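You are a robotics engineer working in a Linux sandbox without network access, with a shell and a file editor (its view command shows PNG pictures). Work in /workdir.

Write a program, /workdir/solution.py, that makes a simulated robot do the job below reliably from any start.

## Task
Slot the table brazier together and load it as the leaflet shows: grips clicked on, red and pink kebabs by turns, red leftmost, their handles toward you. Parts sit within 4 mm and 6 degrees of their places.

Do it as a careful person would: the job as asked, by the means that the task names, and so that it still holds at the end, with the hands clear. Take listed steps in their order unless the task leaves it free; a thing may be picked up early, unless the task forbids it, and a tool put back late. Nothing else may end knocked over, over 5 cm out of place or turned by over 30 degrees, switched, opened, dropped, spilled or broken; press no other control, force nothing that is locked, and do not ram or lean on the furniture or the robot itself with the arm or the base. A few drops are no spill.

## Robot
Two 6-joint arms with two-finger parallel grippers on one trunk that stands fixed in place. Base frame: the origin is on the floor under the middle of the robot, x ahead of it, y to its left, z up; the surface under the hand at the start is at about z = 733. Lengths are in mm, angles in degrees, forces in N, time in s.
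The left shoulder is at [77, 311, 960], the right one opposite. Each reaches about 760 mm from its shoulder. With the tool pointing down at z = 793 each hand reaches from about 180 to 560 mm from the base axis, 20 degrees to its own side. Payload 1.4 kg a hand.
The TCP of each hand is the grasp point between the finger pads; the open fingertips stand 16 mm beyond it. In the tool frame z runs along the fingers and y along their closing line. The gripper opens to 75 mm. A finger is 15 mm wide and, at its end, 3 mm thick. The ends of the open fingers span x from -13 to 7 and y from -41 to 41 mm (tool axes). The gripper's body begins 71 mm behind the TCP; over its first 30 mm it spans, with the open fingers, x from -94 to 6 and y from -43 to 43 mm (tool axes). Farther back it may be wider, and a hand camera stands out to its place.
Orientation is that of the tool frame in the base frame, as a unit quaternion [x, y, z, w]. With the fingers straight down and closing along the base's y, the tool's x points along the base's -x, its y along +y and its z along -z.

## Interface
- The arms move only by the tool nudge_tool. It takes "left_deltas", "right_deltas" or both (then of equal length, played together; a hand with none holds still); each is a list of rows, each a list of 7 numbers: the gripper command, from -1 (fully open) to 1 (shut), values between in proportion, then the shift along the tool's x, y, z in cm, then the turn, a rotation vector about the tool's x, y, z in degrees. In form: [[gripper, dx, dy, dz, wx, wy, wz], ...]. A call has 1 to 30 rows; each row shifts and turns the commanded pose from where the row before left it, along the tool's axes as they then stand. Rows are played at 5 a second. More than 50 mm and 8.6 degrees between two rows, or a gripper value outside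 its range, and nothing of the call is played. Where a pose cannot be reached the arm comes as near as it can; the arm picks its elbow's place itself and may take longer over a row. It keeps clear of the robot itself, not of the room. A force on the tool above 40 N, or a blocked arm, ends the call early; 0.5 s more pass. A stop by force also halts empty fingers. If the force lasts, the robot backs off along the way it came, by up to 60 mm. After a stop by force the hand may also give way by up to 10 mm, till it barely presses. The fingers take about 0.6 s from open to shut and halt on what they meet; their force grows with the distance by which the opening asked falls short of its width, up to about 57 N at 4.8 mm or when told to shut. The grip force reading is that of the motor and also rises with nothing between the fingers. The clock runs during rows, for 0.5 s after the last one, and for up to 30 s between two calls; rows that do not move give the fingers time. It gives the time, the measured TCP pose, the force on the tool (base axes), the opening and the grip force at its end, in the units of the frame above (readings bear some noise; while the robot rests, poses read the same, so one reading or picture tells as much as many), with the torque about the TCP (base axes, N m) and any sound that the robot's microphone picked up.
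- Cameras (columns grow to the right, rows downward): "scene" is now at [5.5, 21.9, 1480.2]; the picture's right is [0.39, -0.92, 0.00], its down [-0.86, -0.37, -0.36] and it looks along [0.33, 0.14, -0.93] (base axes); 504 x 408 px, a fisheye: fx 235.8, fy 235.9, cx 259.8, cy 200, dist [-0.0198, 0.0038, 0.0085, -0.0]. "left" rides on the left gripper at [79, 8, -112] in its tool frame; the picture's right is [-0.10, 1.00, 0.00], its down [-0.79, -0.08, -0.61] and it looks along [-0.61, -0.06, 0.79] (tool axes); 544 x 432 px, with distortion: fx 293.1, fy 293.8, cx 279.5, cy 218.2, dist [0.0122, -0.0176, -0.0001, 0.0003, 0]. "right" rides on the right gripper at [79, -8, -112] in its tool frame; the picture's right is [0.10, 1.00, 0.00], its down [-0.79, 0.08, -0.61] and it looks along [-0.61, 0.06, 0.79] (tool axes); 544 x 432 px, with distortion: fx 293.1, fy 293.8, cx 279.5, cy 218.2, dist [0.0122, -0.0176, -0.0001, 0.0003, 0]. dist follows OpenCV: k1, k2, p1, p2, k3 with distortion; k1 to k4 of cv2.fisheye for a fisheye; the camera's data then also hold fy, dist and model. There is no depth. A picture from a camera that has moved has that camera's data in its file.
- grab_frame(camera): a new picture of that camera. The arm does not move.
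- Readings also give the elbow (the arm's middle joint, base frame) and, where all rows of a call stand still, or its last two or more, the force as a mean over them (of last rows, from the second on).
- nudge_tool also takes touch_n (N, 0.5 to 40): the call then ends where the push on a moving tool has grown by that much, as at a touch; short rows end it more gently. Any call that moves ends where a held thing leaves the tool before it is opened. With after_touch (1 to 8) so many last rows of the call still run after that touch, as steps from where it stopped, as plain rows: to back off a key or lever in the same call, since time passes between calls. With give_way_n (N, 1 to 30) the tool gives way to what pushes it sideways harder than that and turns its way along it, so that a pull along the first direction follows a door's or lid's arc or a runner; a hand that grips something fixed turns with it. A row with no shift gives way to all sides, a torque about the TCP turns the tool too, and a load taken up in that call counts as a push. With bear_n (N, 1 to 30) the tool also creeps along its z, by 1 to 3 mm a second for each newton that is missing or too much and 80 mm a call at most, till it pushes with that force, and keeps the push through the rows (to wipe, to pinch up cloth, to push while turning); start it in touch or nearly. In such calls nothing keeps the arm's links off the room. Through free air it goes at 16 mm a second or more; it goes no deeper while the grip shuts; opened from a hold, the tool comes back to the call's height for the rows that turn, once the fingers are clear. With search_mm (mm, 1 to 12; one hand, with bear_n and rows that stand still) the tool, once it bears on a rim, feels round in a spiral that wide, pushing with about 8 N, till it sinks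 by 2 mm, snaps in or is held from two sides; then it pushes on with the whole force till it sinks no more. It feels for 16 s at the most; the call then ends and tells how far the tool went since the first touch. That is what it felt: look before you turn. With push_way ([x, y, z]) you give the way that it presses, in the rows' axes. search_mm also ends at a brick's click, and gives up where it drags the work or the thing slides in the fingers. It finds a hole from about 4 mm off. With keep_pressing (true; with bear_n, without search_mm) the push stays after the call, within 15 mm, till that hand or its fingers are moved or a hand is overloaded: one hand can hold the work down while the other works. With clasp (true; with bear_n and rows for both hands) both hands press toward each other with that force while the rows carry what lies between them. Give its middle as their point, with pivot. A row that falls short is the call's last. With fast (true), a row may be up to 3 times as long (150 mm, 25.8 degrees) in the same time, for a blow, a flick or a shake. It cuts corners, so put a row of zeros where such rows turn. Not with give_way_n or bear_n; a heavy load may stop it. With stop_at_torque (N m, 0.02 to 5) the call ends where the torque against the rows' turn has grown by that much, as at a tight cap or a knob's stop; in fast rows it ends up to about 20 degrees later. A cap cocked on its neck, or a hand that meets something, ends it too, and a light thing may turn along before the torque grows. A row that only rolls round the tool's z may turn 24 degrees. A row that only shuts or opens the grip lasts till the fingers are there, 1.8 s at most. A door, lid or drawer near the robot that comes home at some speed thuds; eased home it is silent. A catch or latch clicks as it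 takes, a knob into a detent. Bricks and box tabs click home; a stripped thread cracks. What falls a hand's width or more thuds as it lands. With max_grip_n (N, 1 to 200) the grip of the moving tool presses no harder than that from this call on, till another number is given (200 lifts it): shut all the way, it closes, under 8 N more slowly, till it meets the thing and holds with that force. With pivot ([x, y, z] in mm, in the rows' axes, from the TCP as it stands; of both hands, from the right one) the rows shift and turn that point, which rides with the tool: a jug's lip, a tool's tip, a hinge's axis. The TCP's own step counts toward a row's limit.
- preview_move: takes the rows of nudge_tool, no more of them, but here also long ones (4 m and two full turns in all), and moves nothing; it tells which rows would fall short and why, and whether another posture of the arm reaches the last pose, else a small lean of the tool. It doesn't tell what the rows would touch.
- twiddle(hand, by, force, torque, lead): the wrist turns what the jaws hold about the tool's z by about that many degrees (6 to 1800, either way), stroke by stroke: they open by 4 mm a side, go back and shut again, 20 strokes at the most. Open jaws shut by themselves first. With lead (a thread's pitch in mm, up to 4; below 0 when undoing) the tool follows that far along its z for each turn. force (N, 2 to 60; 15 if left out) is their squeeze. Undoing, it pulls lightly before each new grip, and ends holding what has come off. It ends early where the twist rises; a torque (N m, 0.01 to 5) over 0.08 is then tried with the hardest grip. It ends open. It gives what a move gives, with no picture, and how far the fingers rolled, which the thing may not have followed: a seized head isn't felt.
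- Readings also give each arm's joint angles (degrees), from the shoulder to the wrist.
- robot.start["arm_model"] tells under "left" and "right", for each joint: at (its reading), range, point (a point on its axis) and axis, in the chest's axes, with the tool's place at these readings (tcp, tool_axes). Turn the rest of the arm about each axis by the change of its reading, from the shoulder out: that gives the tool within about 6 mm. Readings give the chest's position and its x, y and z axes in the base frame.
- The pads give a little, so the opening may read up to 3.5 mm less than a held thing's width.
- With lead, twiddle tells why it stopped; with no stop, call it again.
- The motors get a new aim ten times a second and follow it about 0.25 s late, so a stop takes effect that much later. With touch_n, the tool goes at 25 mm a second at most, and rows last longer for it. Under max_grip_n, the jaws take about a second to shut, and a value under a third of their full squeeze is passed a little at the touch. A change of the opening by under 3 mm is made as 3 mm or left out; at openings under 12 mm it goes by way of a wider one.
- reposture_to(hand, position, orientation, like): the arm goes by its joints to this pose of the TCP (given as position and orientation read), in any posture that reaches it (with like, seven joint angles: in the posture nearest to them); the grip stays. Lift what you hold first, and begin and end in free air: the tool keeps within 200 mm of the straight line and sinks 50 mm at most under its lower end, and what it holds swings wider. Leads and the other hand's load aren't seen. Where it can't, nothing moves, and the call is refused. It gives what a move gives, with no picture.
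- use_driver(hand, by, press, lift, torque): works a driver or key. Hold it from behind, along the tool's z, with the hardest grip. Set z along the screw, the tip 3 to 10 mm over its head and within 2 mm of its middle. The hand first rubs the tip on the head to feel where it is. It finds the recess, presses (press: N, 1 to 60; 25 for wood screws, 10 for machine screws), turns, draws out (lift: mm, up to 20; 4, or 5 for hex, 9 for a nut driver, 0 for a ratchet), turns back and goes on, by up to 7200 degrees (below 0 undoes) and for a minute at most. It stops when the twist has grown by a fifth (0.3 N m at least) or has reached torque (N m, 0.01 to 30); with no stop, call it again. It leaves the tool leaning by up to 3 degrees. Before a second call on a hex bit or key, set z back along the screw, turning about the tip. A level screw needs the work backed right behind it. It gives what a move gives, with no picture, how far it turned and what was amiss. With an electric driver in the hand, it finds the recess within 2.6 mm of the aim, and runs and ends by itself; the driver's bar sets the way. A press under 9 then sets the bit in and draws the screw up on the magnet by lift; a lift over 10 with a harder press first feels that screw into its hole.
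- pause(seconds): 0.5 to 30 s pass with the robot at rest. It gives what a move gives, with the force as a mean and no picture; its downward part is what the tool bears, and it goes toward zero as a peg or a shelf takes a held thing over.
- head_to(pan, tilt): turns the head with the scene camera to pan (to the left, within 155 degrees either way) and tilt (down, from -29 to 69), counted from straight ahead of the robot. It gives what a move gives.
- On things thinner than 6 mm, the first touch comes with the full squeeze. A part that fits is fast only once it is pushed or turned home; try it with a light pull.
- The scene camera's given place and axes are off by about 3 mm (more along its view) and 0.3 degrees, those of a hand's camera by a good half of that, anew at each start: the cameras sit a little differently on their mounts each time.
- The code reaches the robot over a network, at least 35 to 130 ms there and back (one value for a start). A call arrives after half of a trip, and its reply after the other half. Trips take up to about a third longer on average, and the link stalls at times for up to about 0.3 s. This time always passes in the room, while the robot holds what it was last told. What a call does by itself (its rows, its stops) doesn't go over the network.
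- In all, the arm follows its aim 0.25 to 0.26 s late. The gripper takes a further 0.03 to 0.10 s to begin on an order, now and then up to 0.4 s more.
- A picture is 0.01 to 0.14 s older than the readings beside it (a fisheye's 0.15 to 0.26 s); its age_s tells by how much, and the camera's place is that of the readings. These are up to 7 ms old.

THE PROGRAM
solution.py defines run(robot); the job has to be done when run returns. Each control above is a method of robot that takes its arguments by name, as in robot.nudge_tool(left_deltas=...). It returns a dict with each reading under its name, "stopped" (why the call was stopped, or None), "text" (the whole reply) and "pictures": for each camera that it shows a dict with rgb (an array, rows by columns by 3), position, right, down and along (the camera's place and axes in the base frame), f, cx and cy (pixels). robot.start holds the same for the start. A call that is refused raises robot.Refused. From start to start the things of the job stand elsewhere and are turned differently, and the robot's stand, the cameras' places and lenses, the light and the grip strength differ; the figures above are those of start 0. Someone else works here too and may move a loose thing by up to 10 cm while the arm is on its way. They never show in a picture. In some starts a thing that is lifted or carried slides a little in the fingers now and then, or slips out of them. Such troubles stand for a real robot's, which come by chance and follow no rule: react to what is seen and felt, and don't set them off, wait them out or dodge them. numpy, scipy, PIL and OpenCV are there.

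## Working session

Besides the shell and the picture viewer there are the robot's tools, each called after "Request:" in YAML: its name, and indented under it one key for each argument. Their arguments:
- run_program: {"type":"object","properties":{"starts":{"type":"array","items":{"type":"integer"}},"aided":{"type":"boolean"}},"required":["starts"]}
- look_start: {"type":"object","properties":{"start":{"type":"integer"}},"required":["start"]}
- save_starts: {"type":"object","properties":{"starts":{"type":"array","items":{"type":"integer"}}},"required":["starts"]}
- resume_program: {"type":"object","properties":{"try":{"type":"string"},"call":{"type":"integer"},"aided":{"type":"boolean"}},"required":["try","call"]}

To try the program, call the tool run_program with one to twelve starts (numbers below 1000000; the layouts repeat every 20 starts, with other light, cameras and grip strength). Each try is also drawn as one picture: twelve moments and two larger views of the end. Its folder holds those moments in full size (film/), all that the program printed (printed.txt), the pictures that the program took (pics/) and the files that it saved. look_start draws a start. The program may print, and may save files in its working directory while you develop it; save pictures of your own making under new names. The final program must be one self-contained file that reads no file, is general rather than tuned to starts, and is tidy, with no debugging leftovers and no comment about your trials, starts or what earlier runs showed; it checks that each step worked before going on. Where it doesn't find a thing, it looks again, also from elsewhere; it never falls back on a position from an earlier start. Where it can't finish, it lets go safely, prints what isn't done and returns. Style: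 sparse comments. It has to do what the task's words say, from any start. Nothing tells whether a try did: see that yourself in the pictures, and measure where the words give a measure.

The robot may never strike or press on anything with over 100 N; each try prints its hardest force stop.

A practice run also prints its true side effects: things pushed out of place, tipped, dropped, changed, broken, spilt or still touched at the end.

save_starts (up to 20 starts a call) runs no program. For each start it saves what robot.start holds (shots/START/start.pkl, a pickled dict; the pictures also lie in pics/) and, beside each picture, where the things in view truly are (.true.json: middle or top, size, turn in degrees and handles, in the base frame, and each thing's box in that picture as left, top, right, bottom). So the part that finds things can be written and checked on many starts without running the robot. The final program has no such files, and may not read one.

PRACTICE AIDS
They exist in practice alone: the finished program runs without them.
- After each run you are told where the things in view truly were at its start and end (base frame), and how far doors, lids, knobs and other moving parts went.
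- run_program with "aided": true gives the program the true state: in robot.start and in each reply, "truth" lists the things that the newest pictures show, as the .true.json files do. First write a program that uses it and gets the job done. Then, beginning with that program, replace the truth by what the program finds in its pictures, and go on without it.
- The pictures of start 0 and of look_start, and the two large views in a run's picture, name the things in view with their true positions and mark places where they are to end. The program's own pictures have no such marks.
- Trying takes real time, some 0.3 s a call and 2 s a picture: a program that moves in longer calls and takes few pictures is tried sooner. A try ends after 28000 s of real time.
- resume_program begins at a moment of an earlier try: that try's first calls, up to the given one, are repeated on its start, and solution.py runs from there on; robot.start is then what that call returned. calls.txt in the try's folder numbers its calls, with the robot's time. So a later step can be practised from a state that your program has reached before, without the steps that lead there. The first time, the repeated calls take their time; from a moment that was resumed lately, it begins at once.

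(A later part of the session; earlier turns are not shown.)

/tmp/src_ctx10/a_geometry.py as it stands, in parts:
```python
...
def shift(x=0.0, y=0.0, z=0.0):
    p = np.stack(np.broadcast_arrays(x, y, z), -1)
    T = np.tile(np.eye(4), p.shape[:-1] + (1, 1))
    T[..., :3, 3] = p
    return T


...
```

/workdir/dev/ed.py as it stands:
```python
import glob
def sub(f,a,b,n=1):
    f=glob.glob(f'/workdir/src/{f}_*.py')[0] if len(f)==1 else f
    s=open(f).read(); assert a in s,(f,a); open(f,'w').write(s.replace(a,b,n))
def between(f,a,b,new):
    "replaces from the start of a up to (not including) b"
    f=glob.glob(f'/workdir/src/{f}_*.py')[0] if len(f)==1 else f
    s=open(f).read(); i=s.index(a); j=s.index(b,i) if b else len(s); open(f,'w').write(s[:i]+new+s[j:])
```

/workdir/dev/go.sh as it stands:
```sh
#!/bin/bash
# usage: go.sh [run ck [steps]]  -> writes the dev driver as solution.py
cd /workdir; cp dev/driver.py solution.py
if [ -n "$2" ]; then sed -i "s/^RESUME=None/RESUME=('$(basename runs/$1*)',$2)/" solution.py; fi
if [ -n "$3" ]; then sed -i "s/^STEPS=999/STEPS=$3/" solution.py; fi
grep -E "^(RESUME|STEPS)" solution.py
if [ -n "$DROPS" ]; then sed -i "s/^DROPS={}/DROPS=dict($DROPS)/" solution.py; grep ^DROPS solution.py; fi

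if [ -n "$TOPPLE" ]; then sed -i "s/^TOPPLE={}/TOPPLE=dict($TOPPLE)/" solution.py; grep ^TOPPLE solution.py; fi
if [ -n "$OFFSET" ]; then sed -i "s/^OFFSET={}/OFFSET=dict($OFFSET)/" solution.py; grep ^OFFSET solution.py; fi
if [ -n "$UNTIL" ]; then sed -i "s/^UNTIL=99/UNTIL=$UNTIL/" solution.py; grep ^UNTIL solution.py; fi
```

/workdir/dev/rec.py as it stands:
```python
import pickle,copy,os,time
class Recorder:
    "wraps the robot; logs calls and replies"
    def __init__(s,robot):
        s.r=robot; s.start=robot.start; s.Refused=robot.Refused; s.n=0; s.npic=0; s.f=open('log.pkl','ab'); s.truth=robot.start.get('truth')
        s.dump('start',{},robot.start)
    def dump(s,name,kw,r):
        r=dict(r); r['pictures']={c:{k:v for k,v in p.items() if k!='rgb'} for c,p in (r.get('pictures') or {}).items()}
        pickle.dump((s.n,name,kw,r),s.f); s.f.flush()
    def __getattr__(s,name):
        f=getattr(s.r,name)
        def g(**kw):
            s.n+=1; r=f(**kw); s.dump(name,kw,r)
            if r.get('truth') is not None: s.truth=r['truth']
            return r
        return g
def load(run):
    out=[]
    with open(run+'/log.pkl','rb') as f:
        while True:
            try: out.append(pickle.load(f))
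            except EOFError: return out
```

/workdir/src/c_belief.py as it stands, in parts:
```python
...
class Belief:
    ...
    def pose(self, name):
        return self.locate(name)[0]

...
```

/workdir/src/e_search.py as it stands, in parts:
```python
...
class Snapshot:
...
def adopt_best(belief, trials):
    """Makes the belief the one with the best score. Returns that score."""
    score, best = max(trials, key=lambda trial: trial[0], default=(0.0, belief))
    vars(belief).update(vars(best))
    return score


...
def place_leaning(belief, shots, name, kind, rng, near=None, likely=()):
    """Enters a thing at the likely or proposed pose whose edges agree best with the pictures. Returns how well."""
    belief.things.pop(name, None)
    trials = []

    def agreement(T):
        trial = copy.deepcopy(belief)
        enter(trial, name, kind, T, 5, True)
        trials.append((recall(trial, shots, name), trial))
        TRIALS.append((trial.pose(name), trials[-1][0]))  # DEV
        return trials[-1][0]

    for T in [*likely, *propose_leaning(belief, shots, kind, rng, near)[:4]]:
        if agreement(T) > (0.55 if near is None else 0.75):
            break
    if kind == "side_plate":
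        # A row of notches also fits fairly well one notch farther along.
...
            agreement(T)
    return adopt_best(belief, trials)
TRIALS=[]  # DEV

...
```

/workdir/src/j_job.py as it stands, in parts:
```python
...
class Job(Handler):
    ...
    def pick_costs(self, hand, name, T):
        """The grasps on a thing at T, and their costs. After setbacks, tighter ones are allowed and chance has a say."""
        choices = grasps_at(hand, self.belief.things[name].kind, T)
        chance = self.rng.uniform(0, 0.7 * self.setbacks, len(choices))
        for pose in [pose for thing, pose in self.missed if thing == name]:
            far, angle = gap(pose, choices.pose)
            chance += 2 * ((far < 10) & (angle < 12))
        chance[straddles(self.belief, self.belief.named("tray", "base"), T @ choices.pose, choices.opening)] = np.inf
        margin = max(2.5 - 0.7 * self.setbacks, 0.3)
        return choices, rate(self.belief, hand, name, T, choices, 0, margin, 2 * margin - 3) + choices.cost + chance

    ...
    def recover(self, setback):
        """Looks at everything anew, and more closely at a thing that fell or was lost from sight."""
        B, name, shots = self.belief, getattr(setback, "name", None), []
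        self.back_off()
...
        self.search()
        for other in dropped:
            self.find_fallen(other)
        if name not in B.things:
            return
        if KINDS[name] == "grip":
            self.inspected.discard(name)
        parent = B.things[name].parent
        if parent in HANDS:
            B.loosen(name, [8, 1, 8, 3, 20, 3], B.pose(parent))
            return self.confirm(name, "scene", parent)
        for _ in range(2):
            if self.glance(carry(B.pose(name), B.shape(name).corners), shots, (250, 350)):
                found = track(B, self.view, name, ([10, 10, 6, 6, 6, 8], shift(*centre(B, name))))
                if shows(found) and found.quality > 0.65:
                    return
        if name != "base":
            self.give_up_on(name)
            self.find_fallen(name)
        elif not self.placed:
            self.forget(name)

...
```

```bash
cd /workdir/dev; python3 - <<'EOF'
from ed import *
sub('e','''    score = adopt_best(belief, trials)
    if kind == "side_plate":
        # A row of notches also fits fairly well one notch farther along.
        for T in belief.pose(name) @ shift(x=[38, -38]):
            agreement(T)
    return max(score, adopt_best(belief, trials))
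''','''    if kind == "side_plate":
        # A row of notches also fits fairly well one notch farther along.
        for T in max(trials, key=lambda trial: trial[0])[1].pose(name) @ shift(x=[38, -38]):
            agreement(T)
    return adopt_best(belief, trials)
''')
sub('j','dropped = sorted(self.fallen)','dropped = sorted(set(self.fallen) - set(self.placed))')
EOF
sed -n '/^def place_leaning/,/^TRIALS/p' ../src/e_search.py; sed -n '/def back_off/,/def set_down/p' ../src/j_job.py; awk 'length>120 && !/# DEV/{print FILENAME": "FNR}' ../src/*.py; grep -n "pause" mock.py
```

```text
def place_leaning(belief, shots, name, kind, rng, near=None, likely=()):
    """Enters a thing at the likely or proposed pose whose edges agree best with the pictures. Returns how well."""
    belief.things.pop(name, None)
    trials = []

    def agreement(T):
        trial = copy.deepcopy(belief)
        enter(trial, name, kind, T, 5, True)
        trials.append((recall(trial, shots, name), trial))
        TRIALS.append((trial.pose(name), trials[-1][0]))  # DEV
        return trials[-1][0]

    for T in [*likely, *propose_leaning(belief, shots, kind, rng, near)[:4]]:
        if agreement(T) > (0.55 if near is None else 0.75):
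            break
    if kind == "side_plate":
        # A row of notches also fits fairly well one notch farther along.
        for T in max(trials, key=lambda trial: trial[0])[1].pose(name) @ shift(x=[38, -38]):
            agreement(T)
    return adopt_best(belief, trials)
TRIALS=[]  # DEV
    def back_off(self):
        """Ends all pressing and lifts low hands clear."""
        B = self.belief
        for hand in HANDS:
            self.trim[hand] = np.zeros(6)
            if B.pressing[hand]:
                self.bear(hand, 0.0)
            if not B.held(hand) and not self.asked[hand]:
                self.jaws(hand, B.opening[hand] + 16)
            if B.pose(hand)[2, 3] < TALLEST or clearance(B, hand, B.pose(hand), ignore=[OTHER[hand]]) < 10:
                rising = shift(z=[50, 35, 20, 0]) @ B.pose(hand)
                self.glide(hand, rising[np.argmax(B.solve(hand, rising)[1] > 0)], 50)

    def recover(self, setback):
        """Looks at everything anew, and more closely at a thing that fell or was lost from sight."""
        B, name, shots = self.belief, getattr(setback, "name", None), []
        self.back_off()
        dropped = sorted(set(self.fallen) - set(self.placed))
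        self.search()
        for other in dropped:
            self.find_fallen(other)
        if name not in B.things:
            return
        if KINDS[name] == "grip":
            self.inspected.discard(name)
        parent = B.things[name].parent
        if parent in HANDS:
            B.loosen(name, [8, 1, 8, 3, 20, 3], B.pose(parent))
            return self.confirm(name, "scene", parent)
        for _ in range(2):
            if self.glance(carry(B.pose(name), B.shape(name).corners), shots, (250, 350)):
                found = track(B, self.view, name, ([10, 10, 6, 6, 6, 8], shift(*centre(B, name))))
                if shows(found) and found.quality > 0.65:
                    return
        if name != "base":
            self.give_up_on(name)
            self.find_fallen(name)
        elif not self.placed:
            self.forget(name)

    def set_down(self, hand, name):
../src/j_job.py: 207
29:    def pause(s,**kw): s.n+=1; return s.reply()
```

```bash
cd /workdir/dev; python3 - <<'EOF'
from ed import *
sub('j','"""The grasps on a thing at T, and their costs. After setbacks, tighter ones are allowed and chance has a say."""','"""The grasps on a thing at T, and their costs. After setbacks, tighter ones count and chance has a say."""')
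EOF
cat m20.sh; time bash m20.sh 2>&1 | tail -25
```

```text
(OMP_NUM_THREADS=1 timeout 550 python3 t9.py 0 1 2 3 4 5 6 7 8 9 > /tmp/a.txt 2>&1 &  OMP_NUM_THREADS=1 timeout 550 python3 t9.py 10 11 12 13 14 15 16 17 18 19 > /tmp/b.txt 2>&1; wait); cat /tmp/a.txt /tmp/b.txt | cut -c1-200
0 [484.1  69.8] 2 L_L0 LR1 L0 L1 L0 L0 L1 RL0 RL1 R0 R1 R2 R0 R1 R2  calls 322 pics 109 16s
1 [467.2 -65.8] 0 R_R_R_R_L0 LR1 L0 L1 L0 R0 R1 R0 LR1 R0 R1 R2 R0 R1 R2  calls 356 pics 115 29s
2 [454.  22.] -1 L0 LR1 L0 L1 L0 L0 R1 RL0 R1 R0 R1 R2 R0 R1 R2  calls 284 pics 103 14s
3 [497.6  75.2] 5 L_L0 LR1 L0 L1 L0 L0 L1 RL0 R_LR1 R0 R1 R2 R0 R1 R2  calls 334 pics 113 18s
4 [480.8  82.4] 4 R_L0 LR1 L0 L1 L0 L0 L1 R_RL0 R_LR1 L0 R1 R2 R0 R1 R2  calls 359 pics 117 23s
5 [475.2  13.2] -1 R_L0 LR1 L0 L1 L0 L0 R1 RL0 RL1 R0 R1 R2 R0 R1 R2  calls 332 pics 109 17s
6 [488.  82.] -1 L0 LR1 L0 L1 L0 L0 L1 RL0 RL1 L0 R1 R2 R0 R1 R2  calls 313 pics 107 15s
7 [469.2 121.4] 12 L_L_L0 L1 L0 L1 L0 L0 L_L1 L_RL0 R_LR1 L0 R1 R2 R0 R1 R2  calls 366 pics 119 33s
8 [487.5  15.9] 2 R_L0 LR1 L0 L1 L0 L0 R1 RL0 LR1 R0 R1 R2 R0 R1 R2  calls 325 pics 109 18s
9 [483.6  47.4] 2 R_L_R_L0 LR1 L0 L1 L0 L0 R1 RL0 RL_R1 R0 R1 R2 R0 R1 R2  calls 370 pics 119 29s
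10 [463.5  87.9] 2 L_L0 L1 L0 L1 L0 L0 L1 RL0 LR1 L0 R1 R2 R0 R1 R2  calls 301 pics 105 16s
11 [496.8  77.4] 5 L_L_L0 LR1 L0 L1 L0 L0 L1 L0 LR1 R0 R1 R2 R0 R1 R2  calls 317 pics 109 22s
12 [425.9  25.1] 12 L_L_L0 LR1 L0 L1 L0 L0 R1 RL0 R_LR1 R0 R1 R2 R0 R1 R2  calls 352 pics 115 21s
13 [483.8  76.2] 4 L_L0 LR1 L0 L1 L0 L0 L1 L0 R_LR1 R0 R1 R2 R0 R1 R2  calls 314 pics 109 22s
14 [500.3  85.8] 7 L_L0 L1 L0 L1 L0 L0 L1 L0 RL1 L0 R1 R2 R0 R1 R2  calls 319 pics 101 14s
15 [492.4  60. ] 13 L_L_L_L0 LR1 L0 L1 L0 L0 L1 RL0 R1 R0 R1 R2 R0 R1 R2  calls 358 pics 109 18s
16 [491.4  64.7] 11 R_L_LRL0 LR1 L0 L1 L0 L0 L1 L0 R1 R0 R1 R2 R0 R1 R2  calls 342 pics 113 23s
17 [491.  90.] 4 LRL0 LR1 L0 L1 L0 L0 L1 R_RL0 R_LR1 L0 R1 R2 R0 R1 R2  calls 371 pics 123 21s
18 [465.5  10.4] -1 L_R_L_L_R_L0 LR1 L0 L1 L0 L0 R1 RL0 R1 R0 R1 R2 R0 R1 R2  calls 362 pics 119 38s
19 [487.2  42.7] 2 R_L_L0 LR1 L0 L1 L0 L0 R1 RL0 R1 R0 R1 R2 R0 R1 R2  calls 319 pics 109 25s
real	3m41.209s
user	7m6.434s
sys	0m3.662s
```

```bash
cd /workdir; rm -rf bak/src_ctx17a; cp -r src bak/src_ctx17a; bash dev/go.sh
```

```text
RESUME=None
STEPS=999
```

Request:
run_program:
  starts: [210,211,212,213,214,215,216,217,218,219]
  aided: true

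```text
start 210: the program ran to its end; ended at 796 s after 477 calls; force stops 0; side effects: none; picture: runs/055_start210/film.png
truly, at the start (base frame, mm): brazier base middle [439.0, 113.0, 747.0], turned -93.0 degrees; brazier end plate middle [500.0, 430.0, 801.0], turned -90.0 degrees; notched side plate middle [390.0, 430.0, 776.0], turned -90.0 degrees; brazier end plate middle [652.0, 434.0, 795.0], turned 22.0 degrees; notched side plate middle [445.0, 430.0, 776.0], turned -90.0 degrees; coal grate middle [259.0, 447.0, 749.0], turned -89.0 degrees; charcoal briquette middle [264.0, 214.0, 749.0], turned -97.0 degrees; charcoal briquette middle [273.0, 75.0, 749.0], turned 124.0 degrees; lamb cube kebab middle [468.0, -134.0, 751.0], turned -96.0 degrees; minced kebab middle [459.0, -227.0, 751.0], turned -96.0 degrees; lamb cube kebab middle [463.0, -181.0, 751.0], turned -96.0 degrees; minced kebab middle [444.0, -368.0, 751.0], turned -96.0 degrees; lamb cube kebab middle [449.0, -321.0, 751.0], turned -96.0 degrees; minced kebab middle [454.0, -274.0, 751.0], turned -96.0 degrees; wooden carrying grip middle [269.0, -36.0, 739.0], turned -177.0 degrees; wooden carrying grip middle [249.0, -222.0, 739.0], turned 25.0 degrees
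truly, at the end (base frame, mm): brazier base middle [461.0, 92.0, 747.0], turned -87.0 degrees; brazier end plate middle [455.0, 214.0, 803.0], turned -177.0 degrees; notched side plate middle [396.0, 89.0, 808.0], turned 93.0 degrees; brazier end plate middle [467.0, -29.0, 803.0], turned 3.0 degrees; notched side plate middle [526.0, 96.0, 808.0], turned -87.0 degrees; coal grate middle [461.0, 93.0, 791.0], turned -87.0 degrees; charcoal briquette middle [464.0, 26.0, 795.0], turned -87.0 degrees; charcoal briquette middle [457.0, 160.0, 795.0], turned 93.0 degrees; lamb cube kebab middle [422.0, 186.0, 839.0], turned -87.0 degrees; minced kebab middle [424.0, 148.0, 839.0], turned -87.0 degrees; lamb cube kebab middle [425.0, 110.0, 839.0], turned -87.0 degrees; minced kebab middle [431.0, -4.0, 839.0], turned -87.0 degrees; lamb cube kebab middle [429.0, 34.0, 839.0], turned -87.0 degrees; minced kebab middle [427.0, 72.0, 839.0], turned -87.0 degrees; wooden carrying grip middle [455.0, 214.0, 863.0], turned -177.0 degrees; wooden carrying grip middle [467.0, -29.0, 863.0], turned 3.0 degrees
the brazier is assembled and loaded

start 211: the program ran to its end; ended at 1008 s after 586 calls; force stops 0; side effects: none; picture: runs/055_start211/film.png
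truly, at the start (base frame, mm): brazier base middle [528.0, 110.0, 747.0], turned -85.0 degrees; brazier end plate middle [550.0, 430.0, 801.0], turned -90.0 degrees; notched side plate middle [440.0, 430.0, 776.0], turned -90.0 degrees; brazier end plate middle [721.0, 449.0, 744.0], turned -101.0 degrees; notched side plate middle [495.0, 430.0, 776.0], turned -90.0 degrees; coal grate middle [322.0, 449.0, 749.0], turned -92.0 degrees; charcoal briquette middle [309.0, 240.0, 749.0], turned 96.0 degrees; charcoal briquette middle [371.0, 222.0, 749.0], turned -87.0 degrees; lamb cube kebab middle [520.0, -137.0, 751.0], turned -87.0 degrees; minced kebab middle [525.0, -231.0, 751.0], turned -87.0 degrees; lamb cube kebab middle [523.0, -184.0, 751.0], turned -87.0 degrees; minced kebab middle [534.0, -371.0, 751.0], turned -87.0 degrees; lamb cube kebab middle [531.0, -324.0, 751.0], turned -87.0 degrees; minced kebab middle [528.0, -278.0, 751.0], turned -87.0 degrees; wooden carrying grip middle [340.0, -25.0, 739.0], turned -153.0 degrees; wooden carrying grip middle [323.0, -174.0, 746.0], turned -101.0 degrees
truly, at the end (base frame, mm): brazier base middle [497.0, 85.0, 747.0], turned -81.0 degrees; brazier end plate middle [477.0, 206.0, 803.0], turned 9.0 degrees; notched side plate middle [432.0, 75.0, 808.0], turned 99.0 degrees; brazier end plate middle [515.0, -35.0, 803.0], turned -171.0 degrees; notched side plate middle [560.0, 96.0, 809.0], turned 99.0 degrees; coal grate middle [496.0, 86.0, 791.0], turned -81.0 degrees; charcoal briquette middle [508.0, 18.0, 795.0], turned 99.0 degrees; charcoal briquette middle [484.0, 154.0, 795.0], turned -81.0 degrees; lamb cube kebab middle [449.0, 174.0, 839.0], turned -81.0 degrees; minced kebab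 middle [453.0, 136.0, 839.0], turned -80.0 degrees; lamb cube kebab middle [462.0, 99.0, 839.0], turned -81.0 degrees; minced kebab middle [475.0, -15.0, 839.0], turned -81.0 degrees; lamb cube kebab middle [470.0, 23.0, 839.0], turned -81.0 degrees; minced kebab middle [467.0, 61.0, 839.0], turned -81.0 degrees; wooden carrying grip middle [515.0, -35.0, 863.0], turned 9.0 degrees; wooden carrying grip middle [477.0, 206.0, 863.0], turned 9.0 degrees
setback: side_plate2 has slipped out of the fingers
setback: lost sight of grate
setback: pink_kebab3 has slipped out of the fingers
the brazier is assembled and loaded

start 212: the program ran to its end; ended at 977 s after 569 calls; force stops 0; side effects: none; picture: runs/055_start212/film.png
truly, at the start (base frame, mm): brazier base middle [473.0, -1.0, 747.0], turned 86.0 degrees; brazier end plate middle [500.0, 330.0, 801.0], turned -90.0 degrees; notched side plate middle [390.0, 330.0, 776.0], turned -90.0 degrees; brazier end plate middle [668.0, 298.0, 744.0], turned 88.0 degrees; notched side plate middle [445.0, 330.0, 776.0], turned -90.0 degrees; coal grate middle [284.0, 351.0, 749.0], turned -91.0 degrees; charcoal briquette middle [241.0, 88.0, 749.0], turned 134.0 degrees; charcoal briquette middle [268.0, -118.0, 749.0], turned -50.0 degrees; lamb cube kebab middle [441.0, -228.0, 751.0], turned -87.0 degrees; minced kebab middle [446.0, -322.0, 751.0], turned -87.0 degrees; lamb cube kebab middle [444.0, -275.0, 751.0], turned -87.0 degrees; minced kebab middle [455.0, -462.0, 751.0], turned -87.0 degrees; lamb cube kebab middle [452.0, -415.0, 751.0], turned -87.0 degrees; minced kebab middle [449.0, -368.0, 751.0], turned -87.0 degrees; wooden carrying grip middle [230.0, -224.0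, 739.0], turned -77.0 degrees; wooden carrying grip middle [239.0, -435.0, 739.0], turned 37.0 degrees
truly, at the end (base frame, mm): brazier base middle [451.0, 19.0, 747.0], turned 90.0 degrees; brazier end plate middle [451.0, 141.0, 803.0], turned 180.0 degrees; notched side plate middle [386.0, 18.0, 808.0], turned 90.0 degrees; brazier end plate middle [450.0, -103.0, 803.0], turned 0.0 degrees; notched side plate middle [516.0, 19.0, 808.0], turned 90.0 degrees; coal grate middle [450.0, 20.0, 791.0], turned -90.0 degrees; charcoal briquette middle [449.0, -50.0, 795.0], turned -90.0 degrees; charcoal briquette middle [452.0, 87.0, 795.0], turned -90.0 degrees; lamb cube kebab middle [416.0, 113.0, 839.0], turned -90.0 degrees; minced kebab middle [416.0, 75.0, 839.0], turned -90.0 degrees; lamb cube kebab middle [414.0, -38.0, 839.0], turned -90.0 degrees; minced kebab middle [414.0, -76.0, 839.0], turned -90.0 degrees; lamb cube kebab middle [416.0, 38.0, 839.0], turned -90.0 degrees; minced kebab middle [415.0, -1.0, 839.0], turned -90.0 degrees; wooden carrying grip middle [451.0, 141.0, 863.0], turned 180.0 degrees; wooden carrying grip middle [450.0, -103.0, 863.0], turned 0.0 degrees
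the brazier is assembled and loaded

start 213: the program ran to its end; ended at 902 s after 534 calls; force stops 0; side effects: none; picture: runs/055_start213/film.png
truly, at the start (base frame, mm): brazier base middle [493.0, 84.0, 747.0], turned -91.0 degrees; brazier end plate middle [484.0, 408.0, 801.0], turned 87.0 degrees; notched side plate middle [390.0, 430.0, 776.0], turned -90.0 degrees; brazier end plate middle [690.0, 450.0, 744.0], turned -127.0 degrees; notched side plate middle [445.0, 430.0, 776.0], turned -90.0 degrees; coal grate middle [263.0, 472.0, 749.0], turned -86.0 degrees; charcoal briquette middle [304.0, 217.0, 749.0], turned -64.0 degrees; charcoal briquette middle [312.0, -7.0, 749.0], turned 77.0 degrees; lamb cube kebab middle [471.0, -147.0, 751.0], turned -84.0 degrees; minced kebab middle [481.0, -240.0, 751.0], turned -84.0 degrees; lamb cube kebab middle [476.0, -194.0, 751.0], turned -84.0 degrees; minced kebab middle [494.0, -381.0, 751.0], turned -84.0 degrees; lamb cube kebab middle [490.0, -334.0, 751.0], turned -84.0 degrees; minced kebab middle [485.0, -287.0, 751.0], turned -84.0 degrees; wooden carrying grip middle [231.0, -12.0, 739.0], turned 81.0 degrees; wooden carrying grip middle [278.0, -148.0, 746.0], turned -64.0 degrees
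truly, at the end (base frame, mm): brazier base middle [478.0, 72.0, 747.0], turned -91.0 degrees; brazier end plate middle [481.0, 194.0, 803.0], turned -1.0 degrees; notched side plate middle [413.0, 74.0, 808.0], turned 88.0 degrees; brazier end plate middle [475.0, -49.0, 803.0], turned -1.0 degrees; notched side plate middle [543.0, 71.0, 808.0], turned 88.0 degrees; coal grate middle [477.0, 74.0, 791.0], turned -91.0 degrees; charcoal briquette middle [480.0, 141.0, 795.0], turned -91.0 degrees; charcoal briquette middle [473.0, 6.0, 795.0], turned 89.0 degrees; lamb cube kebab middle [447.0, 168.0, 839.0], turned -91.0 degrees; minced kebab middle [442.0, 55.0, 839.0], turned -91.0 degrees; lamb cube kebab middle [444.0, 92.0, 839.0], turned -91.0 degrees; minced kebab middle [444.0, 130.0, 839.0], turned -91.0 degrees; lamb cube kebab middle [441.0, 17.0, 839.0], turned -92.0 degrees; minced kebab middle [444.0, -21.0, 839.0], turned -91.0 degrees; wooden carrying grip middle [475.0, -49.0, 863.0], turned 179.0 degrees; wooden carrying grip middle [481.0, 194.0, 863.0], turned -2.0 degrees
the brazier is assembled and loaded

start 214: the program ran to its end; ended at 872 s after 503 calls; force stops 0; side effects: none; picture: runs/055_start214/film.png
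truly, at the start (base frame, mm): brazier base middle [507.0, 110.0, 747.0], turned -88.0 degrees; brazier end plate middle [550.0, 430.0, 801.0], turned -90.0 degrees; notched side plate middle [440.0, 430.0, 776.0], turned -90.0 degrees; brazier end plate middle [605.0, 430.0, 801.0], turned -90.0 degrees; notched side plate middle [495.0, 430.0, 776.0], turned -90.0 degrees; coal grate middle [337.0, 403.0, 749.0], turned -88.0 degrees; charcoal briquette middle [317.0, 172.0, 749.0], turned 111.0 degrees; charcoal briquette middle [330.0, -14.0, 749.0], turned 30.0 degrees; lamb cube kebab middle [495.0, -148.0, 751.0], turned -92.0 degrees; minced kebab middle [492.0, -242.0, 751.0], turned -92.0 degrees; lamb cube kebab middle [493.0, -195.0, 751.0], turned -92.0 degrees; minced kebab middle [488.0, -383.0, 751.0], turned -92.0 degrees; lamb cube kebab middle [489.0, -336.0, 751.0], turned -92.0 degrees; minced kebab middle [491.0, -289.0, 751.0], turned -92.0 degrees; wooden carrying grip middle [304.0, -167.0, 739.0], turned 66.0 degrees; wooden carrying grip middle [281.0, -275.0, 746.0], turned -63.0 degrees
truly, at the end (base frame, mm): brazier base middle [498.0, 83.0, 747.0], turned -76.0 degrees; brazier end plate middle [469.0, 201.0, 803.0], turned 14.0 degrees; notched side plate middle [435.0, 68.0, 808.0], turned 104.0 degrees; brazier end plate middle [527.0, -35.0, 803.0], turned -166.0 degrees; notched side plate middle [561.0, 98.0, 808.0], turned 104.0 degrees; coal grate middle [500.0, 84.0, 791.0], turned -76.0 degrees; charcoal briquette middle [514.0, 15.0, 795.0], turned 103.0 degrees; charcoal briquette middle [481.0, 148.0, 795.0], turned -76.0 degrees; lamb cube kebab middle [459.0, 92.0, 839.0], turned -76.0 degrees; minced kebab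 middle [451.0, 128.0, 843.0], turned -5.0 degrees; lamb cube kebab middle [442.0, 166.0, 839.0], turned -76.0 degrees; minced kebab middle [487.0, -18.0, 839.0], turned -76.0 degrees; lamb cube kebab middle [478.0, 19.0, 839.0], turned -77.0 degrees; minced kebab middle [470.0, 56.0, 839.0], turned -76.0 degrees; wooden carrying grip middle [527.0, -35.0, 863.0], turned -166.0 degrees; wooden carrying grip middle [469.0, 201.0, 863.0], turned 13.0 degrees
setback: pink_kebab3 has slipped out of the fingers
the brazier is assembled and loaded

start 215: the program ran to its end; ended at 870 s after 532 calls; force stops 0; side effects: none; picture: runs/055_start215/film.png
truly, at the start (base frame, mm): brazier base middle [516.0, 77.0, 747.0], turned -172.0 degrees; brazier end plate middle [550.0, 380.0, 801.0], turned -90.0 degrees; notched side plate middle [440.0, 380.0, 776.0], turned -90.0 degrees; brazier end plate middle [681.0, 407.0, 744.0], turned -63.0 degrees; notched side plate middle [495.0, 380.0, 776.0], turned -90.0 degrees; coal grate middle [327.0, 332.0, 749.0], turned 90.0 degrees; charcoal briquette middle [292.0, 134.0, 749.0], turned 95.0 degrees; charcoal briquette middle [303.0, -223.0, 749.0], turned 88.0 degrees; lamb cube kebab middle [487.0, -159.0, 751.0], turned -74.0 degrees; minced kebab middle [513.0, -250.0, 751.0], turned -74.0 degrees; lamb cube kebab middle [500.0, -205.0, 751.0], turned -74.0 degrees; minced kebab middle [551.0, -386.0, 751.0], turned -74.0 degrees; lamb cube kebab middle [539.0, -340.0, 751.0], turned -74.0 degrees; minced kebab middle [526.0, -295.0, 751.0], turned -74.0 degrees; wooden carrying grip middle [285.0, -68.0, 739.0], turned -127.0 degrees; wooden carrying grip middle [264.0, -321.0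, 746.0], turned -91.0 degrees
truly, at the end (base frame, mm): brazier base middle [511.0, 67.0, 747.0], turned -84.0 degrees; brazier end plate middle [497.0, 188.0, 803.0], turned -174.0 degrees; notched side plate middle [446.0, 60.0, 808.0], turned 96.0 degrees; brazier end plate middle [523.0, -54.0, 804.0], turned 6.0 degrees; notched side plate middle [575.0, 75.0, 809.0], turned 96.0 degrees; coal grate middle [510.0, 67.0, 791.0], turned 96.0 degrees; charcoal briquette middle [504.0, 136.0, 795.0], turned 96.0 degrees; charcoal briquette middle [517.0, -1.0, 795.0], turned 96.0 degrees; lamb cube kebab middle [472.0, 81.0, 839.0], turned -84.0 degrees; minced kebab middle [479.0, 45.0, 839.0], turned -84.0 degrees; lamb cube kebab middle [466.0, 158.0, 839.0], turned -84.0 degrees; minced kebab middle [471.0, 120.0, 839.0], turned -84.0 degrees; lamb cube kebab middle [481.0, 7.0, 839.0], turned -84.0 degrees; minced kebab middle [483.0, -31.0, 839.0], turned -84.0 degrees; wooden carrying grip middle [497.0, 188.0, 863.0], turned -174.0 degrees; wooden carrying grip middle [523.0, -53.0, 863.0], turned 6.0 degrees
the brazier is assembled and loaded

start 216: the program ran to its end; ended at 877 s after 516 calls; force stops 0; side effects: none; picture: runs/055_start216/film.png
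truly, at the start (base frame, mm): brazier base middle [531.0, 50.0, 747.0], turned -94.0 degrees; brazier end plate middle [663.0, 389.0, 749.0], turned 91.0 degrees; notched side plate middle [440.0, 380.0, 776.0], turned -90.0 degrees; brazier end plate middle [620.0, 495.0, 759.0], turned -89.0 degrees; notched side plate middle [495.0, 380.0, 776.0], turned -90.0 degrees; coal grate middle [322.0, 345.0, 749.0], turned -86.0 degrees; charcoal briquette middle [305.0, 74.0, 749.0], turned 28.0 degrees; charcoal briquette middle [359.0, -66.0, 749.0], turned -111.0 degrees; lamb cube kebab middle [493.0, -205.0, 751.0], turned -78.0 degrees; minced kebab middle [512.0, -297.0, 751.0], turned -78.0 degrees; lamb cube kebab middle [503.0, -251.0, 751.0], turned -78.0 degrees; minced kebab middle [540.0, -435.0, 751.0], turned -78.0 degrees; lamb cube kebab middle [531.0, -389.0, 751.0], turned -78.0 degrees; minced kebab middle [521.0, -343.0, 751.0], turned -78.0 degrees; wooden carrying grip middle [280.0, -121.0, 746.0], turned -99.0 degrees; wooden carrying grip middle [291.0, -287.0, 746.0], turned -64.0 degrees
truly, at the end (base frame, mm): brazier base middle [508.0, 57.0, 747.0], turned -81.0 degrees; brazier end plate middle [528.0, -63.0, 803.0], turned 9.0 degrees; notched side plate middle [443.0, 47.0, 808.0], turned 99.0 degrees; brazier end plate middle [488.0, 177.0, 803.0], turned 9.0 degrees; notched side plate middle [572.0, 68.0, 809.0], turned 100.0 degrees; coal grate middle [508.0, 59.0, 791.0], turned -81.0 degrees; charcoal briquette middle [496.0, 124.0, 795.0], turned -81.0 degrees; charcoal briquette middle [518.0, -10.0, 795.0], turned -81.0 degrees; lamb cube kebab middle [481.0, -5.0, 839.0], turned -81.0 degrees; minced kebab middle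 [477.0, 33.0, 839.0], turned -80.0 degrees; lamb cube kebab middle [471.0, 71.0, 839.0], turned -81.0 degrees; minced kebab middle [488.0, -42.0, 839.0], turned -80.0 degrees; lamb cube kebab middle [457.0, 146.0, 839.0], turned -81.0 degrees; minced kebab middle [464.0, 107.0, 839.0], turned -80.0 degrees; wooden carrying grip middle [488.0, 177.0, 863.0], turned 9.0 degrees; wooden carrying grip middle [528.0, -63.0, 863.0], turned 9.0 degrees
the brazier is assembled and loaded

start 217: the program ran to its end; ended at 978 s after 576 calls; force stops 0; side effects: none; picture: runs/055_start217/film.png
truly, at the start (base frame, mm): brazier base middle [491.0, 90.0, 747.0], turned -86.0 degrees; brazier end plate middle [586.0, 415.0, 768.0], turned 89.0 degrees; notched side plate middle [390.0, 430.0, 776.0], turned -90.0 degrees; brazier end plate middle [666.0, 442.0, 744.0], turned -91.0 degrees; notched side plate middle [445.0, 430.0, 776.0], turned -90.0 degrees; coal grate middle [283.0, 458.0, 749.0], turned 71.0 degrees; charcoal briquette middle [303.0, 169.0, 749.0], turned 125.0 degrees; charcoal briquette middle [253.0, 55.0, 749.0], turned 5.0 degrees; lamb cube kebab middle [447.0, -130.0, 751.0], turned -90.0 degrees; minced kebab middle [447.0, -224.0, 751.0], turned -90.0 degrees; lamb cube kebab middle [447.0, -177.0, 751.0], turned -90.0 degrees; minced kebab middle [448.0, -365.0, 751.0], turned -90.0 degrees; lamb cube kebab middle [448.0, -318.0, 751.0], turned -90.0 degrees; minced kebab middle [448.0, -271.0, 751.0], turned -90.0 degrees; wooden carrying grip middle [240.0, -21.0, 739.0], turned 140.0 degrees; wooden carrying grip middle [241.0, -164.0, 739.0], turned 149.0 degrees
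truly, at the end (base frame, mm): brazier base middle [485.0, 85.0, 747.0], turned -86.0 degrees; brazier end plate middle [476.0, 207.0, 803.0], turned 4.0 degrees; notched side plate middle [420.0, 80.0, 808.0], turned 94.0 degrees; brazier end plate middle [494.0, -36.0, 803.0], turned -176.0 degrees; notched side plate middle [550.0, 90.0, 808.0], turned 94.0 degrees; coal grate middle [486.0, 85.0, 791.0], turned 94.0 degrees; charcoal briquette middle [480.0, 153.0, 795.0], turned 94.0 degrees; charcoal briquette middle [490.0, 18.0, 795.0], turned -85.0 degrees; lamb cube kebab middle [445.0, 177.0, 839.0], turned -85.0 degrees; minced kebab middle [452.0, 63.0, 839.0], turned -86.0 degrees; lamb cube kebab middle [450.0, 101.0, 839.0], turned -86.0 degrees; minced kebab middle [446.0, 139.0, 839.0], turned -85.0 degrees; lamb cube kebab middle [455.0, 26.0, 839.0], turned -86.0 degrees; minced kebab middle [457.0, -13.0, 839.0], turned -86.0 degrees; wooden carrying grip middle [494.0, -36.0, 863.0], turned -176.0 degrees; wooden carrying grip middle [476.0, 207.0, 863.0], turned 4.0 degrees
the brazier is assembled and loaded

start 218: the program ran to its end; ended at 924 s after 554 calls; force stops 0; side effects: none; picture: runs/055_start218/film.png
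truly, at the start (base frame, mm): brazier base middle [562.0, 18.0, 747.0], turned -91.0 degrees; brazier end plate middle [600.0, 330.0, 801.0], turned -90.0 degrees; notched side plate middle [490.0, 330.0, 776.0], turned -90.0 degrees; brazier end plate middle [717.0, 358.0, 753.0], turned -88.0 degrees; notched side plate middle [545.0, 330.0, 776.0], turned -90.0 degrees; coal grate middle [369.0, 251.0, 749.0], turned -95.0 degrees; charcoal briquette middle [370.0, 94.0, 749.0], turned 175.0 degrees; charcoal briquette middle [379.0, -13.0, 749.0], turned -48.0 degrees; lamb cube kebab middle [528.0, -222.0, 751.0], turned -95.0 degrees; minced kebab middle [520.0, -316.0, 751.0], turned -95.0 degrees; lamb cube kebab middle [524.0, -269.0, 751.0], turned -95.0 degrees; minced kebab middle [508.0, -457.0, 751.0], turned -95.0 degrees; lamb cube kebab middle [512.0, -410.0, 751.0], turned -95.0 degrees; minced kebab middle [516.0, -363.0, 751.0], turned -95.0 degrees; wooden carrying grip middle [319.0, -190.0, 739.0], turned 95.0 degrees; wooden carrying grip middle [328.0, -313.0, 746.0], turned -76.0 degrees
truly, at the end (base frame, mm): brazier base middle [469.0, 5.0, 747.0], turned -77.0 degrees; brazier end plate middle [441.0, 124.0, 803.0], turned -167.0 degrees; notched side plate middle [405.0, -9.0, 808.0], turned 103.0 degrees; brazier end plate middle [495.0, -114.0, 803.0], turned -167.0 degrees; notched side plate middle [531.0, 19.0, 808.0], turned 103.0 degrees; coal grate middle [469.0, 6.0, 791.0], turned -77.0 degrees; charcoal briquette middle [454.0, 72.0, 795.0], turned 103.0 degrees; charcoal briquette middle [483.0, -63.0, 795.0], turned 103.0 degrees; lamb cube kebab middle [447.0, -58.0, 839.0], turned -77.0 degrees; minced kebab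 middle [440.0, -21.0, 839.0], turned -77.0 degrees; lamb cube kebab middle [413.0, 90.0, 839.0], turned -77.0 degrees; minced kebab middle [457.0, -95.0, 839.0], turned -77.0 degrees; lamb cube kebab middle [430.0, 15.0, 839.0], turned -77.0 degrees; minced kebab middle [421.0, 52.0, 839.0], turned -77.0 degrees; wooden carrying grip middle [495.0, -114.0, 863.0], turned 13.0 degrees; wooden carrying grip middle [441.0, 123.0, 863.0], turned 13.0 degrees
the brazier is assembled and loaded

start 219: the program ran to its end; ended at 1166 s after 640 calls; force stops 0; side effects: none; picture: runs/055_start219/film.png
truly, at the start (base frame, mm): brazier base middle [527.0, 58.0, 747.0], turned -93.0 degrees; brazier end plate middle [550.0, 380.0, 801.0], turned -90.0 degrees; notched side plate middle [440.0, 380.0, 776.0], turned -90.0 degrees; brazier end plate middle [688.0, 409.0, 744.0], turned -76.0 degrees; notched side plate middle [495.0, 380.0, 776.0], turned -90.0 degrees; coal grate middle [319.0, 430.0, 749.0], turned -88.0 degrees; charcoal briquette middle [360.0, -56.0, 749.0], turned 69.0 degrees; charcoal briquette middle [299.0, 97.0, 749.0], turned 174.0 degrees; lamb cube kebab middle [504.0, -218.0, 751.0], turned -84.0 degrees; minced kebab middle [514.0, -312.0, 751.0], turned -84.0 degrees; lamb cube kebab middle [509.0, -265.0, 751.0], turned -84.0 degrees; minced kebab middle [528.0, -452.0, 751.0], turned -84.0 degrees; lamb cube kebab middle [523.0, -405.0, 751.0], turned -84.0 degrees; minced kebab middle [519.0, -358.0, 751.0], turned -84.0 degrees; wooden carrying grip middle [308.0, -206.0, 739.0], turned 64.0 degrees; wooden carrying grip middle [273.0, -313.0, 746.0], turned -94.0 degrees
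truly, at the end (base frame, mm): brazier base middle [490.0, 39.0, 747.0], turned -88.0 degrees; brazier end plate middle [488.0, 161.0, 803.0], turned -179.0 degrees; notched side plate middle [426.0, 38.0, 808.0], turned 92.0 degrees; brazier end plate middle [494.0, -83.0, 803.0], turned 1.0 degrees; notched side plate middle [556.0, 41.0, 808.0], turned 92.0 degrees; coal grate middle [491.0, 40.0, 791.0], turned -88.0 degrees; charcoal briquette middle [488.0, 107.0, 795.0], turned -89.0 degrees; charcoal briquette middle [493.0, -32.0, 795.0], turned -89.0 degrees; lamb cube kebab middle [456.0, 58.0, 839.0], turned -88.0 degrees; minced kebab middle [454.0, 95.0, 839.0], turned -88.0 degrees; lamb cube kebab middle [455.0, 133.0, 839.0], turned -89.0 degrees; minced kebab middle [461.0, -57.0, 839.0], turned -88.0 degrees; lamb cube kebab middle [458.0, -19.0, 839.0], turned -89.0 degrees; minced kebab middle [457.0, 19.0, 839.0], turned -89.0 degrees; wooden carrying grip middle [494.0, -83.0, 863.0], turned 1.0 degrees; wooden carrying grip middle [488.0, 161.0, 863.0], turned -179.0 degrees
setback: lost sight of briquette2
setback: missed briquette2
setback: missed grip1
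setback: the move was stopped
setback: the move was stopped
setback: missed grip1
setback: the move was stopped
setback: missed grip1
setback: missed grip1
setback: missed grip1
the brazier is assembled and loaded
```

```bash
cd /workdir/dev; ls ../runs/055_start214 | head -20; python3 lg.py 055_start214 -p | cut -c1-260 | grep -v "^fills" | awk '/pink_kebab3 has/{f=1} f' | head -60; python3 - <<'EOF'
from rec import load
L=load('/workdir/runs/055_start214')
last=None
for n,name,kw,r in L:
    if r.get('truth') and n>405:
        t=[(x['centre'],x['yaw'],x['tilt']) for x in r['truth'] if 'minced' in x['name']]
        if t!=last: print(n,t)
        last=t
print([x for x in L[-1][3].get('truth',[]) if 'minced' in x['name']][:1])
EOF
```

```text
calls.txt
ck0.pk
ck105.pk
ck114.pk
ck134.pk
ck143.pk
ck166.pk
ck175.pk
ck193.pk
ck203.pk
ck214.pk
ck223.pk
ck235.pk
ck255.pk
ck274.pk
ck284.pk
ck300.pk
ck319.pk
ck328.pk
ck342.pk
  !! f_motion.Setback: pink_kebab3 has slipped out of the fingers carry_on:34 carry_on:309 put:36 put:223 go:265 travel:256 follow:220 play:50 play:33
  [421] R T:14/87/1.1 p1:18/88/0.8 r2:18/78/0.4 p2:17/95/0.7
  [423] R T:17/86/1.1 p1:19/81/0.7 p2:17/87/0.7 r2:15/89/0.7
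  [425] R r3:19/97/0.5 r1:17/99/0.2 r2:16/97/0.1 S1:34/90/0.4
  fallen pink_kebab3 [290.5 -141.5 749.3] 3 [305. -175. 748. -0. 1. -68.] 0.69 [304. -175. 748. -1. 1. -68.] 0.67 [305. -175. 749. -0. 1. -68.] 0.69 [304. -175. 748. -1. 1.
CK 425 r3 clock 720 p3:5/45 t=978
  choose ('left', 'pink_kebab3') edge [-22. 0. 7.1 0. 164. 0. ] 3.3
  [429] L T:17/91/0.7 p2:10/96/0.3 p3*:17/77/0.2
  at grasp [1. -1.9 2. ]
  closed 23.2 [2.9 -0.4 0.6 -0.4 0.5 -0.1]
  [436] L T:17/92/1.3 p2:10/88/0.5 p3*:17/66/1.2
  in hand 23.2 [3.5 0. 0.6 -1.1 0. -0.1]
CK 436 r3 clock 746 p3:4/10 t=1005
  put pink_kebab3 left ('pink_kebab', 0) [2.2]
  [438] L S1:63/93/1.5 g2:19/96/1.0 G:41/78/1.3 p3*:17/91/0.4 B*:0/0/0.0
  blind [-0.2 -0.3 16.6 -0.1 0.1 0.2]
  [441] L S1:70/93/1.5 g2:20/92/0.5 G:32/79/1.1 p3*:19/83/0.6 B*:0/0/0.0
  [442] R r1:26/79/0.5 E1:10/69/0.4 r2:10/90/0.4 p3*:24/74/1.5 B*:4/88/0.4
  mouth [0.2 -0.3 17.8 -0.1 -1.9 0.1] [0.3 0.4 1.7 1.4 1.1 0.3]
  down [0.6 -1.5 1.3 -0.3 -0.3 -0.3] [0.9 -1.1 2.9]
  [448] R r1:26/80/0.6 r2:19/80/0.5 E1:10/79/0.5 p3*:21/85/1.3
  placed [0.2 -0.4 3.4 2.2 -0.4 0.1]
CK 448 p3 clock 766 t=1043
  [451] L p3:27/87/0.8 r1:25/94/0.7 r3:17/83/0.4 r2:23/99/0.2
  [453] L p3:25/96/0.3 r2:25/83/0.5 r3:19/95/0.2 r1:20/97/0.4
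  reconsider pink_kebab3 [(0.74), (0.74)] [-0.5 -0.7 4.9 0.3 -0.6 0.1]
  choose ('right', 'pink_kebab2') edge [-44.3 0. 7.4 0. 156. 0. ] 4.4
  [457] R T:16/95/0.3 p1:24/99/0.3 p2*:24/97/0.5
  at grasp [0.1 -0.1 -0.7]
  closed 21.6 [0.7 -0.2 -0.8 -0.1 0. -0.2]
  [464] R T:16/97/1.4 p1:20/99/0.3 p2*:20/95/2.2
  in hand 21.6 [-4.8 0.1 5.4 0.1 -6.6 1.2]
CK 464 p3 clock 797 p2:13/1 t=1075
  put pink_kebab2 right ('pink_kebab', 1) [4.4]
  [466] R S1:74/87/1.7 G:47/73/1.1 g2:18/82/1.0 p2*:20/94/0.6 B*:4/77/0.7
  blind [-0.4 -0.3 16.6 -0. 0. -0. ]
  [469] R S1:84/85/1.6 E2:24/89/1.3 g1:18/91/0.6 p2*:20/96/0.7 B*:4/100/0.3
  doubt {'right', 'left'} 0.67 0.71 False 0.25 [0.1 -0. 0. 0. 0. -0. ] [0.1 0. 0. 0. 0.1 0. ]
  doubt {'right', 'left'} 0.67 0.74 False 1.0 [0.9 -0.4 -0. 0.3 0.1 -0. ] [-0.1 0. -0. 0.1 0.4 -0. ]
  [470] L g2:17/65/1.3 E2:9/56/0.3 p1:8/45/0.5 p2*:23/79/2.0 B*:0/0/0.0
  mouth [-9.7 -0.4 14.7 -1.2 7.8 -0.1] [3.1 0.6 0.8 1.7 0.4 0.3]
  down [0.4 0.2 -1.5 -0.1 -0.2 0.3] [0.4 0.1 -0.2]
  [476] L g2:16/65/0.2 E2:12/86/1.5 r3:15/91/0.9 p2*:14/83/0.5
  placed [0.9 0. 0. -0.7 0.1 0.1]
CK 476 p2 clock 817 p3:3/11 t=1112
  choose ('right', 'pink_kebab1') edge [-48.4 0. 6.7 0. 132. 0. ] 6.8
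  [480] R T:12/89/1.0 p1*:19/84/0.6
  at grasp [1.1 -0.5 0.5]
  closed 23.1 [1.4 0.1 -0.6 -0.3 0.3 0.1]
  [485] R T:12/99/1.0 p1*:15/90/0.8
  in hand 23.1 [0.7 0.1 -0.4 0.5 -0.3 0.1]
CK 485 p2 clock 832 p3:3/11 t=1132
  put pink_kebab1 right ('pink_kebab', 2) [3.4]
  [487] R S1:31/78/1.1 g1:12/85/0.3 p2:21/86/1.3 p1*:15/87/0.2 B*:0/0/0.0
  blind [-0.4 -0.8 16.4 -0. 0.3 -0.2]
  [490] R S1:30/65/2.0 T:8/74/0.6 p2:18/84/0.8 p1*:15/82/0.7 B*:0/0/0.0
  [491] L r3:16/90/1.3 S2:23/61/0.7 p2:13/76/1.0 p1*:20/98/2.8 B*:0/0/0.0
  mouth [-1.8 0.7 14.3 0.6 1.1 0.3] [1.3 0.5 0.4 0.8 0.2 0.2]
  down [0.1 -0.4 -1.3 -0.2 0. -0. ] [0.2 -0.3 0.1]
  [497] L E2:13/90/0.7 r3:14/83/0.2 S2:25/64/0.5 p1*:17/86/0.8
406 [([291.0, -132.0, 747.0], -157.0, 0), ([488.0, -383.0, 751.0], -92.0, 0), ([491.0, -289.0, 751.0], -92.0, 0)]
409 [([291.0, -132.0, 784.0], -157.0, 0), ([488.0, -383.0, 751.0], -92.0, 0), ([491.0, -289.0, 751.0], -92.0, 0)]
410 [([291.0, -133.0, 784.0], -157.0, 0), ([488.0, -383.0, 751.0], -92.0, 0), ([491.0, -289.0, 751.0], -92.0, 0)]
411 [([289.0, -139.0, 746.0], -68.0, 90), ([488.0, -383.0, 751.0], -92.0, 0), ([491.0, -289.0, 751.0], -92.0, 0)]
434 [([289.0, -139.0, 746.0], -158.0, 89), ([488.0, -383.0, 751.0], -92.0, 0), ([491.0, -289.0, 751.0], -92.0, 0)]
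435 [([290.0, -141.0, 787.0], -168.0, 89), ([488.0, -383.0, 751.0], -92.0, 0), ([491.0, -289.0, 751.0], -92.0, 0)]
437 [([451.0, 130.0, 880.0], -75.0, 89), ([488.0, -383.0, 751.0], -92.0, 0), ([491.0, -289.0, 751.0], -92.0, 0)]
439 [([451.0, 130.0, 880.0], -78.0, 89), ([488.0, -383.0, 751.0], -92.0, 0), ([491.0, -289.0, 751.0], -92.0, 0)]
440 [([450.0, 130.0, 853.0], -95.0, 89), ([488.0, -383.0, 751.0], -92.0, 0), ([491.0, -289.0, 751.0], -92.0, 0)]
442 [([450.0, 130.0, 853.0], -96.0, 89), ([488.0, -383.0, 751.0], -92.0, 0), ([491.0, -289.0, 751.0], -92.0, 0)]
443 [([449.0, 130.0, 852.0], -148.0, 89), ([488.0, -383.0, 751.0], -92.0, 0), ([491.0, -289.0, 751.0], -92.0, 0)]
444 [([450.0, 129.0, 843.0], -77.0, 89), ([488.0, -383.0, 751.0], -92.0, 0), ([491.0, -289.0, 751.0], -92.0, 0)]
445 [([451.0, 128.0, 843.0], -80.0, 89), ([488.0, -383.0, 751.0], -92.0, 0), ([491.0, -289.0, 751.0], -92.0, 0)]
446 [([451.0, 128.0, 843.0], -57.0, 90), ([488.0, -383.0, 751.0], -92.0, 0), ([491.0, -289.0, 751.0], -92.0, 0)]
447 [([451.0, 128.0, 843.0], -33.0, 90), ([488.0, -383.0, 751.0], -92.0, 0), ([491.0, -289.0, 751.0], -92.0, 0)]
463 [([451.0, 128.0, 843.0], -33.0, 90), ([488.0, -383.0, 751.0], -92.0, 0), ([490.0, -289.0, 790.0], -92.0, 0)]
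465 [([451.0, 128.0, 843.0], -33.0, 90), ([488.0, -383.0, 751.0], -92.0, 0), ([463.0, 54.0, 889.0], -75.0, 6)]
468 [([451.0, 128.0, 843.0], -33.0, 90), ([488.0, -383.0, 751.0], -92.0, 0), ([460.0, 53.0, 859.0], -75.0, 7)]
471 [([451.0, 128.0, 843.0], -33.0, 90), ([488.0, -383.0, 751.0], -92.0, 0), ([469.0, 56.0, 855.0], -75.0, 1)]
472 [([452.0, 128.0, 843.0], -16.0, 90), ([488.0, -383.0, 751.0], -92.0, 0), ([470.0, 56.0, 839.0], -75.0, 0)]
473 [([451.0, 128.0, 843.0], 5.0, 90), ([488.0, -383.0, 751.0], -92.0, 0), ([470.0, 56.0, 840.0], -75.0, 0)]
474 [([451.0, 128.0, 843.0], -22.0, 90), ([488.0, -383.0, 751.0], -92.0, 0), ([470.0, 56.0, 839.0], -75.0, 0)]
475 [([451.0, 128.0, 843.0], -20.0, 90), ([488.0, -383.0, 751.0], -92.0, 0), ([470.0, 56.0, 839.0], -76.0, 0)]
483 [([451.0, 128.0, 843.0], -20.0, 90), ([488.0, -384.0, 751.0], -92.0, 0), ([470.0, 56.0, 839.0], -76.0, 0)]
484 [([451.0, 128.0, 843.0], -20.0, 90), ([488.0, -384.0, 790.0], -92.0, 0), ([470.0, 56.0, 839.0], -76.0, 0)]
486 [([451.0, 128.0, 843.0], -20.0, 90), ([484.0, -16.0, 882.0], -76.0, 1), ([470.0, 56.0, 839.0], -76.0, 0)]
488 [([451.0, 128.0, 843.0], -20.0, 90), ([484.0, -17.0, 881.0], -76.0, 1), ([470.0, 56.0, 839.0], -76.0, 0)]
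489 [([451.0, 128.0, 843.0], -20.0, 90), ([484.0, -17.0, 855.0], -76.0, 1), ([470.0, 56.0, 839.0], -76.0, 0)]
492 [([451.0, 128.0, 843.0], -20.0, 90), ([486.0, -19.0, 855.0], -76.0, 0), ([470.0, 56.0, 839.0], -76.0, 0)]
493 [([451.0, 128.0, 843.0], 12.0, 90), ([487.0, -19.0, 839.0], -76.0, 0), ([470.0, 56.0, 839.0], -76.0, 0)]
494 [([451.0, 128.0, 843.0], -22.0, 90), ([487.0, -19.0, 839.0], -76.0, 1), ([470.0, 56.0, 839.0], -76.0, 0)]
495 [([451.0, 128.0, 843.0], -6.0, 90), ([487.0, -18.0, 839.0], -76.0, 0), ([470.0, 56.0, 839.0], -76.0, 0)]
496 [([451.0, 128.0, 843.0], -5.0, 90), ([487.0, -18.0, 839.0], -76.0, 0), ([470.0, 56.0, 839.0], -76.0, 0)]
[{'name': 'minced kebab', 'centre': [451.0, 128.0, 843.0], 'size': [28.0, 250.0, 28.0], 'yaw': -5.0, 'tilt': 90, 'foot_top_z': [829.0, 857.0]}]
```

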